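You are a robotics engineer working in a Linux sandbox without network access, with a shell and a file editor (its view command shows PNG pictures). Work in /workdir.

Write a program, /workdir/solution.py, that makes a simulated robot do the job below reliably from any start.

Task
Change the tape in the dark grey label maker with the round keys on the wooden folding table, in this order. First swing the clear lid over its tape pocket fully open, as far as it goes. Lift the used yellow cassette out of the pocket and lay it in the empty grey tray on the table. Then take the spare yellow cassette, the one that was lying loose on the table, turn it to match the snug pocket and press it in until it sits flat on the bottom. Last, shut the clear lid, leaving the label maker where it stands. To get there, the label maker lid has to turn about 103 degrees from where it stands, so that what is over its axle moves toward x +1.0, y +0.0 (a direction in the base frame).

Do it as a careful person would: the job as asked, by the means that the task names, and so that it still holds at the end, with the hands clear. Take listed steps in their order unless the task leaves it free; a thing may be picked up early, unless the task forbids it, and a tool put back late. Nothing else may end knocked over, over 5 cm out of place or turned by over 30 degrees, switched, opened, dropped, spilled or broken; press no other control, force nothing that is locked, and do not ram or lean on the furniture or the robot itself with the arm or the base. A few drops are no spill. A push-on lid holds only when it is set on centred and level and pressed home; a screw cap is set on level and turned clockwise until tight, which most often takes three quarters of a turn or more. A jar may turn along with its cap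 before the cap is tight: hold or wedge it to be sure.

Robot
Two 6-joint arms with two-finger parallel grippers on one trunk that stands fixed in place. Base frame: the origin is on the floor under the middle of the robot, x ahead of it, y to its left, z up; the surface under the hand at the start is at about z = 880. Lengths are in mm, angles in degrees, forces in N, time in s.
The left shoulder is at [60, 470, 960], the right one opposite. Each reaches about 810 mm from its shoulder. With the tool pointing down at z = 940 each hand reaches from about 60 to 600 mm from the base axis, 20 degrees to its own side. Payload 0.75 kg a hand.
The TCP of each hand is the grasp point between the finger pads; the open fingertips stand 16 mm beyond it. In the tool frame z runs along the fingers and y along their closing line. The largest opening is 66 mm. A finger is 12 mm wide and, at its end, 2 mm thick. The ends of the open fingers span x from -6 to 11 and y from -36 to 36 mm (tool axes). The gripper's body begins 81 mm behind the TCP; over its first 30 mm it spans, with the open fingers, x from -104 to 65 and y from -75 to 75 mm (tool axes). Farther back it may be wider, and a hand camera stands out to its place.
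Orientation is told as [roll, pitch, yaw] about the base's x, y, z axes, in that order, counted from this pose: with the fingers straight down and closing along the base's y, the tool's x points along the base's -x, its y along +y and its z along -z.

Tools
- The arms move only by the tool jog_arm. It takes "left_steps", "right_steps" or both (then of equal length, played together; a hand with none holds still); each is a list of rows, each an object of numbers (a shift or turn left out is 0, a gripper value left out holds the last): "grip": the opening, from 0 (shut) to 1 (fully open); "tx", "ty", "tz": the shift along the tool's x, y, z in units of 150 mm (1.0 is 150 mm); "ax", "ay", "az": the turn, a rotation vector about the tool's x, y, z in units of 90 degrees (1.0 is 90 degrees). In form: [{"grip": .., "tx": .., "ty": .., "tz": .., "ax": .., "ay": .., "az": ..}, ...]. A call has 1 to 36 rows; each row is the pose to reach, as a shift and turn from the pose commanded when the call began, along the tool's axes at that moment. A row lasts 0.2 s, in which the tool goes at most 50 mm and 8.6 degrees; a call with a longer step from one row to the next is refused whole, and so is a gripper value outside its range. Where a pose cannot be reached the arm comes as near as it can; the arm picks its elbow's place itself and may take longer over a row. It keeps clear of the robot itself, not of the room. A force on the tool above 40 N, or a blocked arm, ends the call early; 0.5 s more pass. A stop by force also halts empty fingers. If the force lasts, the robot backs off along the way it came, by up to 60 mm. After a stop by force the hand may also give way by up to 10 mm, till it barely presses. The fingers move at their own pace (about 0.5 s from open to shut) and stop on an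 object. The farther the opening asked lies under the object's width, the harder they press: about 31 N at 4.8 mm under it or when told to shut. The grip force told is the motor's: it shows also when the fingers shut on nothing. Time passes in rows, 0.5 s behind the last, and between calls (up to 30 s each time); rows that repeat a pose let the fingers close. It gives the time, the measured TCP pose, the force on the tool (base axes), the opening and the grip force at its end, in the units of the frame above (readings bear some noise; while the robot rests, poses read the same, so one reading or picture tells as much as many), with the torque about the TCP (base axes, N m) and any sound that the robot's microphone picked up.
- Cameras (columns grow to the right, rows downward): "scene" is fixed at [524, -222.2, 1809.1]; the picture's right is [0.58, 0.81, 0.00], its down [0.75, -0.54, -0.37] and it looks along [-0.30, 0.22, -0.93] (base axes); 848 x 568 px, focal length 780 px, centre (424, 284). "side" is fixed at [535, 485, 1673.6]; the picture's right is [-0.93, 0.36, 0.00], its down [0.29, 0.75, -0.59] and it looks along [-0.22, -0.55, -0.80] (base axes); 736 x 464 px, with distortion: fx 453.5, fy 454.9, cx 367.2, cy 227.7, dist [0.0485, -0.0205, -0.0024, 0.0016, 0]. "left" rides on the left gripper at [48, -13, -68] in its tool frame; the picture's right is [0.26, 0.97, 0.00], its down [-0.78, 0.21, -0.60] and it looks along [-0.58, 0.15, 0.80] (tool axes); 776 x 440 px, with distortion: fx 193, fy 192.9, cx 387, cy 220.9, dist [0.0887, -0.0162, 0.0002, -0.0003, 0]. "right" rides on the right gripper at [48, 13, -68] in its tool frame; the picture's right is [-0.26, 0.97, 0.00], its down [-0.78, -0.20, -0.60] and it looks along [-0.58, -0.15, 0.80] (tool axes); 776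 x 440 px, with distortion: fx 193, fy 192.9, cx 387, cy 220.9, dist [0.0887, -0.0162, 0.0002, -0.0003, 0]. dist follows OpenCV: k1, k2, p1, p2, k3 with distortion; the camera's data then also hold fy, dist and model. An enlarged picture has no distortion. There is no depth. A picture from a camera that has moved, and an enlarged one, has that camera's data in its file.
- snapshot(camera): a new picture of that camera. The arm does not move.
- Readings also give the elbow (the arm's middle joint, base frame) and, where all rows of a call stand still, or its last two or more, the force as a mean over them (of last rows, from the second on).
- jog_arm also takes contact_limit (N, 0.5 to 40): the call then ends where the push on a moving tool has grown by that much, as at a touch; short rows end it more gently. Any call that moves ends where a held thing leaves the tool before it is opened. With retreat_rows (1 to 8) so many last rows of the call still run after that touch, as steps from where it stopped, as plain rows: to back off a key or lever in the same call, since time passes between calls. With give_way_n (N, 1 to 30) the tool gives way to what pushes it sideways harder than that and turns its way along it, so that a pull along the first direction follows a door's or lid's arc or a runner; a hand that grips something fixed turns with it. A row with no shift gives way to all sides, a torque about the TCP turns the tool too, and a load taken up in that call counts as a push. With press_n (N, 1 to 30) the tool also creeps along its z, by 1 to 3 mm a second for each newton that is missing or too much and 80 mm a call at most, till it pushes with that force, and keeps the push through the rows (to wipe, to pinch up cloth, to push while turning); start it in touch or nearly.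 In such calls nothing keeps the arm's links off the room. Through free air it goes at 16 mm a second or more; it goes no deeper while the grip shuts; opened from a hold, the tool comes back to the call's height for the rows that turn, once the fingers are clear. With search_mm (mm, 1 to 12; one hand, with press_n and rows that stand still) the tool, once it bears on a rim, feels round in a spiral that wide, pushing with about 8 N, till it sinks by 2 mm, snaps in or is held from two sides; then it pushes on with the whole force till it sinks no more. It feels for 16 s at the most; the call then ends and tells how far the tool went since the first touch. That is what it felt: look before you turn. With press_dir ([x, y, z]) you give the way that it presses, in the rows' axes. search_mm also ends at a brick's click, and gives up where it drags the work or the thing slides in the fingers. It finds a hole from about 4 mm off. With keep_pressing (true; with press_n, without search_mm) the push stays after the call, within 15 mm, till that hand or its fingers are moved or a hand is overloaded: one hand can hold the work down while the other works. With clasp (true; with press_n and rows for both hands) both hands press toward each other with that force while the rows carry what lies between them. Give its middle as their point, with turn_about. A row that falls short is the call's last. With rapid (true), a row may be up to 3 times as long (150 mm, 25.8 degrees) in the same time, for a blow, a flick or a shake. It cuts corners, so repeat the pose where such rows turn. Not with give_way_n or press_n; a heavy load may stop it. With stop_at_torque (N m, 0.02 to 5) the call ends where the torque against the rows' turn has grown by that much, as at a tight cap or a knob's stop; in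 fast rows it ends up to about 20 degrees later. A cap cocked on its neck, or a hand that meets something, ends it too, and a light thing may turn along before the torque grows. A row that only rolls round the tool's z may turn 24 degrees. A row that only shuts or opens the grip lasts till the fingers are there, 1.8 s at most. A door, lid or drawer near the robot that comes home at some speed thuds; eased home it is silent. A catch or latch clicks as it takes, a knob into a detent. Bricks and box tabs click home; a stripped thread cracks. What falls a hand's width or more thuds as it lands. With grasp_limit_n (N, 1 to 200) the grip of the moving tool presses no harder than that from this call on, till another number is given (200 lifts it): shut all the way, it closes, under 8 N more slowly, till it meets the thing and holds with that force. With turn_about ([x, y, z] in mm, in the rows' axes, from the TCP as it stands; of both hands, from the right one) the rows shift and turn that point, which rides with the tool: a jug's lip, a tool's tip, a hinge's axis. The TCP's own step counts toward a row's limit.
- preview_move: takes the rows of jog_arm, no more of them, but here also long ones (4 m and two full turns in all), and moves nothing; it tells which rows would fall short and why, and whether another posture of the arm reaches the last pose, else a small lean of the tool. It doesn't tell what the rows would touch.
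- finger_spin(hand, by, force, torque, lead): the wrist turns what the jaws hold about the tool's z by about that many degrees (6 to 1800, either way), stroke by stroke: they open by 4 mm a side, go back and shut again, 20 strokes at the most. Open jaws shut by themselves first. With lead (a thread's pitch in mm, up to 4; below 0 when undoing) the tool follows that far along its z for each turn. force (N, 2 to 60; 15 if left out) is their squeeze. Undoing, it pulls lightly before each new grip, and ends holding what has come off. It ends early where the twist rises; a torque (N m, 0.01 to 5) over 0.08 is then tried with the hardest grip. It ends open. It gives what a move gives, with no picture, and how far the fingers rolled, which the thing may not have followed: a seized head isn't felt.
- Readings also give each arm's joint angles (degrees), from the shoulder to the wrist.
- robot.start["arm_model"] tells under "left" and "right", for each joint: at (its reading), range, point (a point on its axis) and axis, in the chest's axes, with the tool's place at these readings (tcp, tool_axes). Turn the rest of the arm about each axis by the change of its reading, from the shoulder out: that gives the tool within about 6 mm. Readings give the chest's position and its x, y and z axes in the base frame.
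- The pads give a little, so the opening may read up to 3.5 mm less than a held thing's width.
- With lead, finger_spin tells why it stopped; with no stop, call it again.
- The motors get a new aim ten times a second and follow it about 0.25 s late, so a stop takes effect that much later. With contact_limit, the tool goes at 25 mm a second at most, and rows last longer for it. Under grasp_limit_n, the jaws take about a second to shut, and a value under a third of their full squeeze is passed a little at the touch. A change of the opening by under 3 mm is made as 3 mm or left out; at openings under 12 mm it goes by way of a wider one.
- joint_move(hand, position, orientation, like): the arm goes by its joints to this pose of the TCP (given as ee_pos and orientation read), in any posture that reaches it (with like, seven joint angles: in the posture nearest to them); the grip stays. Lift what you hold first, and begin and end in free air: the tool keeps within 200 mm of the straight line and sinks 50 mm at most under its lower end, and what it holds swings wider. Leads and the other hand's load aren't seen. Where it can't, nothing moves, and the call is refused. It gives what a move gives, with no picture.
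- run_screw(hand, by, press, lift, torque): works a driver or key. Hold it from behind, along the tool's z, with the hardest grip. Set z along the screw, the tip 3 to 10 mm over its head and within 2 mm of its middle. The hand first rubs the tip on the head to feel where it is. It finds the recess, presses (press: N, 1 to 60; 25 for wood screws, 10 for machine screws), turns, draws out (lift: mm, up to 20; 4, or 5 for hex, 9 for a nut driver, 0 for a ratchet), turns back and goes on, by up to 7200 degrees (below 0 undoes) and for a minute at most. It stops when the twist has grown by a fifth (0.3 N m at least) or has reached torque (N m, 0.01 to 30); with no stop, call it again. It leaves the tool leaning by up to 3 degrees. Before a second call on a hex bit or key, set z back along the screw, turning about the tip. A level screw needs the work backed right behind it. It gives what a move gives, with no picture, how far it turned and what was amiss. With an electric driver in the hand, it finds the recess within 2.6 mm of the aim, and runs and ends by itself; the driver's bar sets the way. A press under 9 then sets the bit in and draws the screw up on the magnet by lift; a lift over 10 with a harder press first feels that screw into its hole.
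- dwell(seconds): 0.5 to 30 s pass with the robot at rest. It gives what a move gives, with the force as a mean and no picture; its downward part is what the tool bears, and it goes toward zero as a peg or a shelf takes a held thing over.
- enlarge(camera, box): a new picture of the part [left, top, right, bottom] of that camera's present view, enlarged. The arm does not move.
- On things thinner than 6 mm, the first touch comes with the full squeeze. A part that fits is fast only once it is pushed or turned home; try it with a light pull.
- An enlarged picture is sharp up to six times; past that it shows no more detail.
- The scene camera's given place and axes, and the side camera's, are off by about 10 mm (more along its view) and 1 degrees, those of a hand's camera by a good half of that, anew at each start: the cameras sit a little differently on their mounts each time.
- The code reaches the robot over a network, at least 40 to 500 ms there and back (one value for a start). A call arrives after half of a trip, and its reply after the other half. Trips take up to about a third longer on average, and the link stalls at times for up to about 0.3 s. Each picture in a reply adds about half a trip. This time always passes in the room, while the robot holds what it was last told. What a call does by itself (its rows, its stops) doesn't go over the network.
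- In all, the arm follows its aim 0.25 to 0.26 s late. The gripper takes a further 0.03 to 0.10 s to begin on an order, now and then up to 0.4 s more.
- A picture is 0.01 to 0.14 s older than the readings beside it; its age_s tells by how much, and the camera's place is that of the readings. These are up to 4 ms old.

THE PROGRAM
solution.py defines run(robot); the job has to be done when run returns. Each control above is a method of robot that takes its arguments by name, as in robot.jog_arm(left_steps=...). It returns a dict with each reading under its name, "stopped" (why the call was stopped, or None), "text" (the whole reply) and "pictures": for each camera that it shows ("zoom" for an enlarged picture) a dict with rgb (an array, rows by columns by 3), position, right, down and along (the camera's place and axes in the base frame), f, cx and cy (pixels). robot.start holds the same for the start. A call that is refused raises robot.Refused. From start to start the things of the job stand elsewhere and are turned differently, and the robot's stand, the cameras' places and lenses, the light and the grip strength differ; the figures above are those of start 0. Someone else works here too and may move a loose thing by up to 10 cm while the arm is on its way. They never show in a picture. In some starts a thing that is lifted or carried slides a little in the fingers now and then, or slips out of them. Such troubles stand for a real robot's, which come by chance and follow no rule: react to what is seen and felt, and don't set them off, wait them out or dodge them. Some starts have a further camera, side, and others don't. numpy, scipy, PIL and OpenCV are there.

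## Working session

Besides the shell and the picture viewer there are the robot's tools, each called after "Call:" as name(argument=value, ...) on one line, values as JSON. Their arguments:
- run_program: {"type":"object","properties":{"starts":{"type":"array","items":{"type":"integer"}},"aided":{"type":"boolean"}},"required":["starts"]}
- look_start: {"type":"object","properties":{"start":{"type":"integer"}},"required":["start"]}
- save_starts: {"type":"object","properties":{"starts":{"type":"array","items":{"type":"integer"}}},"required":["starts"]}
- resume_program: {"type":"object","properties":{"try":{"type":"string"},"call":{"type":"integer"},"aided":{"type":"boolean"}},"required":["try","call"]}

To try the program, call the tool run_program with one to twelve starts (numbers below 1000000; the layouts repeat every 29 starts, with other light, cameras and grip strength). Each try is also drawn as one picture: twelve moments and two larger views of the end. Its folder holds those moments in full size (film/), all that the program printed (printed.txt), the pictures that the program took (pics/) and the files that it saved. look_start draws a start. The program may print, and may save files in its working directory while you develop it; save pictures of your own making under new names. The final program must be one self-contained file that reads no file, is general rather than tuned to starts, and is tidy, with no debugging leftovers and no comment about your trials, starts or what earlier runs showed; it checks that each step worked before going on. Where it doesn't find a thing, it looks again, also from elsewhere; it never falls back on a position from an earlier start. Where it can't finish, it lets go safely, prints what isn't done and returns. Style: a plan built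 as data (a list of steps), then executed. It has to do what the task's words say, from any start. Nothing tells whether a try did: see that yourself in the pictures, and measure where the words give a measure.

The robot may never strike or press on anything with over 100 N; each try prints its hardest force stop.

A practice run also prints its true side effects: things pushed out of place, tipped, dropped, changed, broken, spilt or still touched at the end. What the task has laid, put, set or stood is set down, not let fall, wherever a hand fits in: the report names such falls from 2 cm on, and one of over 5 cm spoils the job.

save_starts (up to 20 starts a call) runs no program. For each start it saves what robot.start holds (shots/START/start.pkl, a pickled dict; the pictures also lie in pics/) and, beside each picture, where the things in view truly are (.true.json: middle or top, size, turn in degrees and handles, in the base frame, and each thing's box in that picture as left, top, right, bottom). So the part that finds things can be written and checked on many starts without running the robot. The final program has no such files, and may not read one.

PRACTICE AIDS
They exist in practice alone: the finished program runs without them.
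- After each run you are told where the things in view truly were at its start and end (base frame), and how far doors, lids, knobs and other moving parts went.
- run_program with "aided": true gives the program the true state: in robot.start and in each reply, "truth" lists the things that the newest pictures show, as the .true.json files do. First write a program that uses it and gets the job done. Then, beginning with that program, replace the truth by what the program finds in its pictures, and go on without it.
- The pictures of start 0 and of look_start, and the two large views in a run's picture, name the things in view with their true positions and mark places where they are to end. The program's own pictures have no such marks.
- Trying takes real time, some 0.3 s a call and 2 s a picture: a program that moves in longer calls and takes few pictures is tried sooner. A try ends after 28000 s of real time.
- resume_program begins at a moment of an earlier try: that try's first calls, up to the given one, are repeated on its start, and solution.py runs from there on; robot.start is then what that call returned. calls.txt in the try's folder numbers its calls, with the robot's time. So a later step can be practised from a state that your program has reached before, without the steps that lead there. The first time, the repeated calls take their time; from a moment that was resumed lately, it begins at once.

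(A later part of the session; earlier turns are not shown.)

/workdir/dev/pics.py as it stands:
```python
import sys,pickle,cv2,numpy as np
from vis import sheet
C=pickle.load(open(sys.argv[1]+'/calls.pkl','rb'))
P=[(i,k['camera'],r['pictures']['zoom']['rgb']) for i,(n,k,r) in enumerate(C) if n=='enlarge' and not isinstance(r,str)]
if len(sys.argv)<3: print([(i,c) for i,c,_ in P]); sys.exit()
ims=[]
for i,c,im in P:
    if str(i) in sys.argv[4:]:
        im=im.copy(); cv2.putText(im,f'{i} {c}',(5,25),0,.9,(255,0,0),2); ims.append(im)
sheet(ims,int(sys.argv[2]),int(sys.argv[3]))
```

```bash
cd /workdir/dev; sed -n '18,150p' ../runs/011_start1/log.txt | cut -c1-190; python pics.py ../runs/011_start1
```

```text
18   obs scene spare OK  100/106/111 [317.2 235.2 880.3] -51.0 t0.0 
== swing the lid fully open
19   obs scene maker OK  714/828/979 [458.2  50.7 880.4] -0.1 t0.0 
20 grip r [-287.3 -320.4  205.3]  w0.0 F[ 4.  4. -0.]  
21 swing_to r [-91.  -58.4 131. ] e[-3.6 -3.5 -9.5] w0.0 F[ -9. -13.  -3.]  
22   obs right maker OK  499/585/801 [459.6  53.7 881.2] 0.2 t0.0 
23 move r [-63.6 -21.4  63.1] e[ 0.4 -1.4 -2.4] w0.0 F[ -8. -13.   0.]  
24   obs right maker OK  397/418/561 [460.3  54.1 881.1] 0.3 t0.0 
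25 move r [-65.4 -22.4  41.4] e[-1.3 -2.4 -3.1] w0.0 F[2. 2. 7.]  
26 move r [-64.6 -20.1  42.3] e[-0.6 -0.1 -2.2] w0.0 F[ -8. -11.   1.]  
27 move r [-62.9 -16.8  48.9] e[1.1 3.2 4.4] w0.0 F[-0. -3. -8.]  
28 move r [-64.1 -18.5  45.7] e[-0.1  1.5  1.2] w0.0 F[10. 18. -2.]  
29 press r [-64.9 -22.1  41.6]  w0.0 F[11. 14. 20.]  
30 grip l [-289.3  216.2  204.5]  w31.8 F[-1. -1.  1.] other[ 6. 10. 18.]  
31 swing_to l [-36.8  32.2 145.2] e[-4.6  1.8 -9.9] w31.8 F[-13.   8.  -2.] other[ 6. 10. 18.]  
32   obs left maker no  228/357/677 [460.3  54.1 881.1] 0.3 t0.0 
32   obs left maker OK guess 379/473/681 [463.   49.8 882.7] 0.1 t0.0 
33 move l [-31.5  20.8  81.4] e[-0.8  1.  -3.2] w31.8 F[ 3. -2.  6.] other[ 5.  8. 18.]  
34   obs left maker OK  431/494/708 [463.2  49.6 882.7] 0.1 t0.0 
35 move l [-26.9  -4.8  58.8] e[ 0.4  0.2 -1.3] w31.8 F[-12.  12.  -0.] other[ 4.  7. 17.]  
36 move l [-26.3  -4.6  62.7] e[1.  0.3 2.6] w31.8 F[ 15. -10.  -4.] other[ 3.  6. 18.]  
37 move l [-28.1  -4.7  61.1] e[-0.8  0.2  1. ] w31.8 F[ 4. -4.  6.] other[ 5.  7. 17.]  
38 move l [-28.3  -5.1  60.3] e[-0.9 -0.1  0.2] w31.8 F[-15.   9.  -1.] other[ 4.  6. 17.]  
39 grip l [-26.7  -4.8  60.3]  w7.2 F[-8.  6.  0.] other[ 3.  5. 17.]  | lid 0 bay [459,50,896] -90 t0 U[459,50,905] -90 t0 S[317,235,889] 39 t0
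40 move l [-27.4  -3.8  60.5] e[-0.1  1.2 -8.6] w7.2 F[  0.  -1. -15.] other[ 2.  5. 18.]  | lid 0.1 bay [459,51,896] -90 t0 U[459,51,905] -90 t0 S[317,235,889] 39 t0
41 move l [-28.6  -2.5  60.7] e[ -1.3   2.5 -17.4] w7.2 F[ -1.  -2. -20.] other[ 1.  5. 17.]  | lid 0.4 bay [458,52,896] -89 t0 U[458,52,905] -89 t0 S[317,235,889] 39 t0
42 move l [-24.2  -1.3  75. ] e[  3.1   3.6 -12.1] w7.2 F[  6.  -4. -16.] other[ 1.  5. 17.]  | lid 12 bay [457,53,896] -89 t0 U[457,53,905] -89 t0 S[317,235,889] 39 t0
43 move l [-17.7  -4.7  81.4] e[-3.   0.3 -3.5] w7.2 F[-21.  16.  -2.] other[ 1.  3. 17.]  | lid 17.5 bay [459,50,896] -90 t0 U[459,49,905] -90 t0 S[317,235,889] 39 t0
44 move l [-7.3 -5.7 93.9] e[-3.1 -0.8 -1.9] w7.4 F[-21.  15.  -1.] other[ 2.  2. 18.]  | lid 29.7 bay [460,49,896] -91 t0 U[460,49,905] -91 t0 S[317,235,889] 39 t0
45 move l [  3.6  -5.8 103. ] e[-4.8 -0.9 -1.4] w7.4 F[-20.  11.  -3.] other[ 1.  3. 17.]  | lid 40.8 bay [460,49,896] -91 t0 U[460,49,905] -91 t0 S[317,235,889] 39 t0
46 move l [ 17.2  -6.3 109.8] e[-5.4 -1.3 -0.3] w7.4 F[-20.  12.  -2.] other[ 1.  2. 17.]  | lid 52.9 bay [460,49,896] -91 t0 U[460,49,905] -91 t0 S[317,235,889] 39 t0
47 move l [ 17.2  -6.2 109.7] e[-0.   0.1 -0.1] w7.4 F[17. -8.  1.] other[ 1.  2. 18.]  
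48 grip l [ 17.   -6.2 109.8]  w18.2 F[-2.  1. -1.] other[ 2.  3. 17.]  | lid 52.8 bay [460,49,896] -91 t0 U[460,49,905] -91 t0 S[317,235,889] 39 t0
49 move l [ 14.7  16.  132. ] e[0.3 0.8 1.3] w18.2 F[ 17. -12.   1.] other[ 1.  2. 17.]  
50 move l [ 15.8  90.3 137.9] e[ 0.9 -0.7  0.9] w18.2 F[17. -9.  0.] other[ 2.  2. 17.]  
51 grip l [ 15.2  91.  137.9]  w0.0 F[14. -8. -0.] other[ 0.  2. 16.]  | lid 52.7 bay [460,49,896] -91 t0 U[460,49,905] -91 t0 S[317,235,889] 39 t0
52 move l [-21.2  49.3  93.8] e[-2.3 -0.7 -1.6] w0.0 F[-12.   8.  -2.] other[ 1.  2. 15.]  
53 move l [ 55.9  49.4 117.5] e[-2.  -0.6 -0.9] w0.0 F[-24.  11.  -3.] other[ 2.  3. 15.]  | lid 105 bay [461,48,896] -91 t0 U[461,48,905] -91 t0 S[317,235,889] 39 t0
54 move l [ 36.3 106.5 124.5] e[-0.9  1.5  0.6] w0.0 F[17. -8.  0.] other[ 1.  1. 17.]  
54 lift_off l [ 36.3 106.5 124.5]  w0.0 F[17. -8.  0.] other[ 1.  1. 17.]  
55 move l [ 36.1 108.3 133.9] e[-0.3  1.7 -1.1] w0.0 F[-1.  1. -9.] other[ 1.  2. 16.]  
56 swing_to l [-292.3  216.9  206.6] e[ 0.5 -4.  -3.3] w0.0 F[  4. -10.   6.] other[ 1.  1. 17.]  
59 lift_off r [-65.1 -20.5  59.4]  w0.0 F[ -8. -11.  -4.]  | lid 105 bay [460,46,896] -91 t0 U[460,46,905] -91 t0 S[317,235,889] 39 t0
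60 move r [-79.8 -42.2 137.2] e[0.8 0.9 2.2] w0.0 F[10. 16.  0.]  
61 swing_to r [-292.8 -315.3  206.1] e[ 0.8  3.9 -4. ] w0.0 F[ 5. 10.  6.]  
62   obs scene maker OK  742/830/979 [462.   46.9 882.7] -1.2 t0.0 
62   lid scene 104.5 | lid 105 bay [460,46,896] -91 t0 U[460,46,905] -91 t0 S[317,235,889] 39 t0
== lay the used cassette in the tray
63   obs scene tray OK  309/312/323 [ 321.2 -237.2  882.8] 59.0 t0.2 
64   obs scene used OK  110/111/111 [461.8  46.9 898.7] -1.3 t0.0 
  plan left cost 0.5 head 0 lean 31 spin 0 maker [-195.  -50.    0.] 0
66 grip l [-297.3  214.5  205.8]  w65.9 F[-1. -1. -0.]  
67 swing_to l [-42.5  40.6 134.4] e[-4.5  2.2 -9.1] w65.9 F[-11.  14.  -6.]  
68   obs left maker OK  403/405/542 [462.8  46.1 883.4] -1.3 t0.0 
69   obs left used OK  83/83/114 [462.8  45.9 899.4] -1.4 t0.0 
70 move l [-1.4 -0.4 53.6] e[-0.6 -1.1 -1.9] w65.9 F[-12.  17.  -2.]  
71   obs left maker OK  274/275/336 [462.8  46.2 883.4] -1.4 t0.0 
72   obs left used OK  81/81/114 [462.7  46.1 899.4] -1.6 t0.0 
73 move l [-0.2 -0.7 40.7] e[-0.2 -0.6  1.2] w65.9 F[ 2. -5.  7.]  
74 move l [-0.3  0.3 37.9] e[-0.3  0.4 -1.6] w65.9 F[ 3. -5.  6.]  
75 move l [ 0.1  0.6 38.7] e[ 0.1  0.7 -0.8] w65.9 F[-13.  19.  -2.]  
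76 move l [ 0.7 -0.6 25.5] e[ 0.7 -0.5  2. ] w65.9 F[ 3. -4.  6.]  
77 grip l [ 0.7 -0.6 25.2]  w59.0 F[-0.  0.  5.]  
78 move l [-4.8  1.9 63.2] e[-1.2 -1.9 -2.3] w59.0 F[ 14. -19.   0.]  | lid 105 bay [460,46,896] -91 t0 U[454,48,943] -91 t1 S[317,235,889] 39 t0
79   obs left used OK  83/83/92 [456.3  48.1 936.7] -1.4 t2.0 hold [1.6 0.1 2.2] [ 0.  -1.3 -0.2]
80 move l [-201.6  -34.2   65. ] e[ 0.4  0.5 -0.5] w59.0 F[  4. -18.  -1.]  | lid 105 bay [460,46,896] -91 t0 U[256,16,945] -91 t0 S[317,235,889] 39 t0
81   obs left maker OK  529/671/926 [463.   46.2 883.3] -1.4 t0.0 
82   obs left used OK  85/85/92 [259.7  16.7 938.6] -1.6 t0.4 hold [ 0.9 -0.1  2.5] [-0.1 -0.5 -0.2]
83 move l [-192.7  -51.2   40. ] e[ 1.4 -1.1  2. ] w59.0 F[-4. 18. -1.]  | lid 105 bay [460,46,896] -91 t0 U[265,0,920] -91 t0 S[317,235,889] 39 t0
84 move l [-194.1  -52.8   39.5] e[ 0.  -2.8  1.5] w59.0 F[  4. -21.   0.]  | lid 105 bay [460,46,896] -91 t0 U[263,-2,919] -91 t1 S[317,235,889] 39 t0
85 move l [-195.6  -49.1   37.7] e[-1.4  1.  -0.2] w59.0 F[  4. -20.  -2.]  | lid 105 bay [460,46,896] -91 t0 U[262,2,917] -91 t0 S[317,235,889] 39 t0
86   obs left used OK  94/94/94 [265.3   2.2 910.5] -0.9 t0.5 hold [ 0.6 -0.2  2.6] [-0.4  0.1 -0.5]
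87 move l [-194.8  -52.2   10.1] e[-0.4 -2.1  2. ] w59.0 F[-0. -6.  8.]  | lid 105 bay [460,46,896] -91 t0 U[263,-1,890] -91 t1 S[317,235,889] 39 t0
88 grip l [-195.1  -52.     9.6]  w65.9 F[-1.  2. -1.]  | lid 105 bay [460,46,896] -91 t0 U[263,-1,889] -91 t0 S[317,235,889] 39 t0
89 move l [-194.9  -49.4   38.2] e[-0.5  0.8 -1.9] w65.9 F[ -0.   3. -10.]  
89 lift_off l [-194.9  -49.4   38.2]  w65.9 F[ -0.   3. -10.]  
90 move l [-213.   -13.   133.9] e[-1.3 -0.  -1.1] w65.9 F[  4. -17.   2.]  
91 swing_to l [-297.2  211.9  207.1] e[ 1.1 -4.6 -2.8] w65.9 F[  2. -10.   7.]  
92   obs scene tray OK  304/307/323 [ 321.7 -237.7  883.5] 58.9 t0.3 
93   obs scene used OK  75/93/111 [266.2  -0.5 883.3] -1.6 t0.0 
  plan right cost 0.7 head 0 lean 27 spin 0 tray [0. 0. 7.] -90
94 grip r [-285.  -323.2  206.1]  w65.9 F[-1. -1. -4.]  
95 swing_to r [-216.6 -105.6  121.3] e[-1.1 -4.3 -6.2] w65.9 F[ -3. -16.  -4.]  
96   obs right maker OK  350/495/617 [462.4  45.7 883.9] -1.5 t0.0 
97   obs right used OK  112/112/114 [266.    0.5 883.8] -1.9 t0.0 
98 move r [-197.2  -54.2   36.6] e[-1.6 -2.7 -2.9] w65.9 F[ -5. -18.  -1.]  
99   obs right maker OK  408/488/678 [462.4  45.8 884. ] -1.6 t0.0 
100   obs right used OK  108/109/114 [265.7  -1.5 884. ] -1.4 t0.0 
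101 move r [-196.   -54.8   21.8] e[-0.8 -2.5 -1.7] w65.9 F[0. 4. 5.]  
102 move r [-195.4  -53.    23.5] e[-0.1 -0.8 -0. ] w65.9 F[ -5. -17.  -1.]  
103 move r [-195.4  -51.8    7. ] e[-0.1  0.5 -0.5] w65.9 F[0. 4. 6.]  
104 grip r [-195.3  -51.9    6.8]  w59.0 F[-1. -3.  5.]  | lid 105 bay [460,46,896] -91 t0 U[263,0,889] -91 t0 S[317,235,889] 39 t0
105 move r [-201.8  -68.4   68.8] e[-0.2 -0.4  3.2] w59.0 F[ 6. 18. -1.]  | lid 105 bay [460,46,896] -91 t0 U[257,-16,951] -91 t1 S[317,235,889] 39 t0
106   obs right used OK  84/84/92 [258.7 -17.4 946.2] -1.2 t0.4 hold [-0.8  0.  -1.1] [ 0.1 -0.1  0.2]
107 move r [-140.8 -293.1   66.4] e[2.2 2.3 0.9] w59.0 F[ 7. 13.  1.]  | lid 105 bay [460,46,896] -91 t0 U[312,-244,949] -121 t0 S[317,235,889] 39 t0
108   obs right tray no  90/91/178 [ 321.  -237.3  884.2] 58.8 t0.3 
108   obs right tray no guess 90/91/0 [ 321.  -237.3  884.2] 58.8 t0.3 
108   obs right tray no guess 90/91/178 [ 321.  -237.3  884.2] 58.8 t0.3 
108   obs right tray no guess 90/91/178 [ 321.  -237.3  884.2] 58.8 t0.3 
108   obs right tray no guess 90/91/178 [ 321.  -237.3  884.2] 58.8 t0.3 
108   obs right tray no  90/91/186 [ 321.  -237.3  884.2] 58.8 t0.3 
108   obs right tray no guess 90/91/0 [ 321.  -237.3  884.2] 58.8 t0.3 
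108   obs right tray no guess 90/90/187 [ 321.  -237.3  884.2] 58.8 t0.3 
108   obs right tray no guess 109/121/0 [ 321.  -237.3  884.2] 58.8 t0.3 
108   obs right tray no guess 90/91/188 [ 321.  -237.3  884.2] 58.8 t0.3 
109 move r [-141.5 -293.6   11.5] e[-0.2 -0.6 -0.3] w59.0 F[-0.  1.  5.]  | lid 105 bay [460,46,896] -91 t0 U[310,-244,894] -122 t1 S[317,235,889] 39 t0
110 grip r [-141.6 -293.3   10.3]  w65.9 F[2. 4. 4.]  | lid 105 bay [460,46,896] -91 t0 U[310,-244,893] -122 t0 S[317,235,889] 39 t0
110 lift_off r [-141.6 -293.3   10.3]  w65.9 F[2. 4. 4.]  
111 move r [-141.4 -293.5   21. ] e[ 0.2 -0.2 -1.3] w65.9 F[ 0. -0. -9.]  | lid 105 bay [460,46,896] -91 t0 U[309,-245,893] -121 t0 S[317,235,889] 39 t0
112 move r [-177.6 -328.7  136. ] e[ 0.1 -0.2  0.9] w65.9 F[ 2. -1. -9.]  
113 swing_to r [-281.5 -322.3  201. ] e[ 2.4  0.8 -9.1] w65.9 F[ 1.  1. -9.]  
114   obs scene tray OK  307/311/323 [ 320.4 -238.   884.3] 59.1 t0.4 
115   obs scene used OK  75/77/114 [ 310.8 -247.7  880.8] -30.7 t8.8 
116 !! first_leg Failed('no hand can take the cassette there')
117   obs scene tray OK  308/312/323 [ 320.4 -237.9  884.4] 59.1 t0.4 
118   obs scene used OK  88/88/114 [ 310.7 -247.7  880.9] -30.3 t11.5 
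119 !! first_leg Failed('no hand can take the cassette there')
120   obs scene tray OK  307/310/323 [ 320.3 -237.9  884.5] 59.1 t0.5 
121   obs scene used OK  84/84/114 [ 310.6 -247.8  880.8] -30.3 t11.5 
122 !! first_leg Failed('no hand can take the cassette there')
123   obs scene tray OK  304/310/323 [ 320.3 -237.8  884.5] 59.1 t0.5 
124   obs scene used OK  82/82/114 [ 310.6 -247.8  880.6] -30.3 t11.5 
125 !! first_leg Failed('no hand can take the cassette there')
[(5, 'left'), (7, 'left'), (10, 'right'), (12, 'right'), (13, 'scene'), (14, 'scene'), (15, 'scene'), (16, 'scene'), (17, 'scene'), (18, 'scene'), (19, 'scene'), (22, 'right'), (24, 'right'), (32, 'left'), (34, 'left'), (62, 'scene'), (63, 'scene'), (64, 'scene'), (65, 'scene'), (68, 'left'), (69, 'left'), (71, 'left'), (72, 'left'), (79, 'left'), (81, 'left'), (82, 'left'), (86, 'left'), (92, 'scene'), (93, 'scene'), (96, 'right'), (97, 'right'), (99, 'right'), (100, 'right'), (106, 'right'), (108, 'right'), (114, 'scene'), (115, 'scene'), (116, 'scene'), (117, 'scene'), (118, 'scene'), (119, 'scene'), (120, 'scene'), (121, 'scene'), (122, 'scene'), (123, 'scene'), (124, 'scene'), (125, 'scene')]
```

```bash
cd /workdir/dev; python pics.py ../runs/011_start1 3 520 62 68 71 79 81 108 115 65 32; python - <<'E'
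import json,glob
d=json.load(open(sorted(glob.glob('../shots/1/**/*scene*.true.json',recursive=True))[0]))
for t in (d if isinstance(d,list) else d.get('things',d)):
    if any(k in t['name'] for k in('bay','cassette','tray','lid')): print(t)
E
```

```text
{'name': 'label maker lid', 'centre': [458.0, 50.0, 925.0], 'handles': [[432.0, 50.0, 945.0]], 'moves': 'turns', 'axis': [0.0, 1.0, 0.0], 'pivot': [502.0, 50.0, 925.0], 'now': -0.0, 'shut_open': [0.0, 105.0], 'box': [318, 393, 416, 499]}
{'name': 'label tape cassette', 'centre': [460.0, 50.0, 905.0], 'size': [60.0, 44.0, 18.0], 'yaw': -90.0, 'tilt': 0, 'foot_top_z': [896.0, 914.0], 'box': [344, 419, 391, 469]}
{'name': 'odds and ends tray', 'centre': [319.0, -237.0, 895.0], 'size': [180.0, 120.0, 30.0], 'yaw': 149.0, 'tilt': 0, 'foot_top_z': [880.0, 910.0], 'box': [270, 205, 389, 289]}
{'name': 'spare tape cassette', 'centre': [317.0, 235.0, 889.0], 'size': [60.0, 44.0, 18.0], 'yaw': 39.0, 'tilt': 0, 'foot_top_z': [880.0, 898.0], 'box': [502, 459, 538, 506]}
{'name': 'label maker tape bay', 'top': [460.0, 50.0, 896.0], 'size': [120.0, 64.0], 'yaw': -90.0}
```

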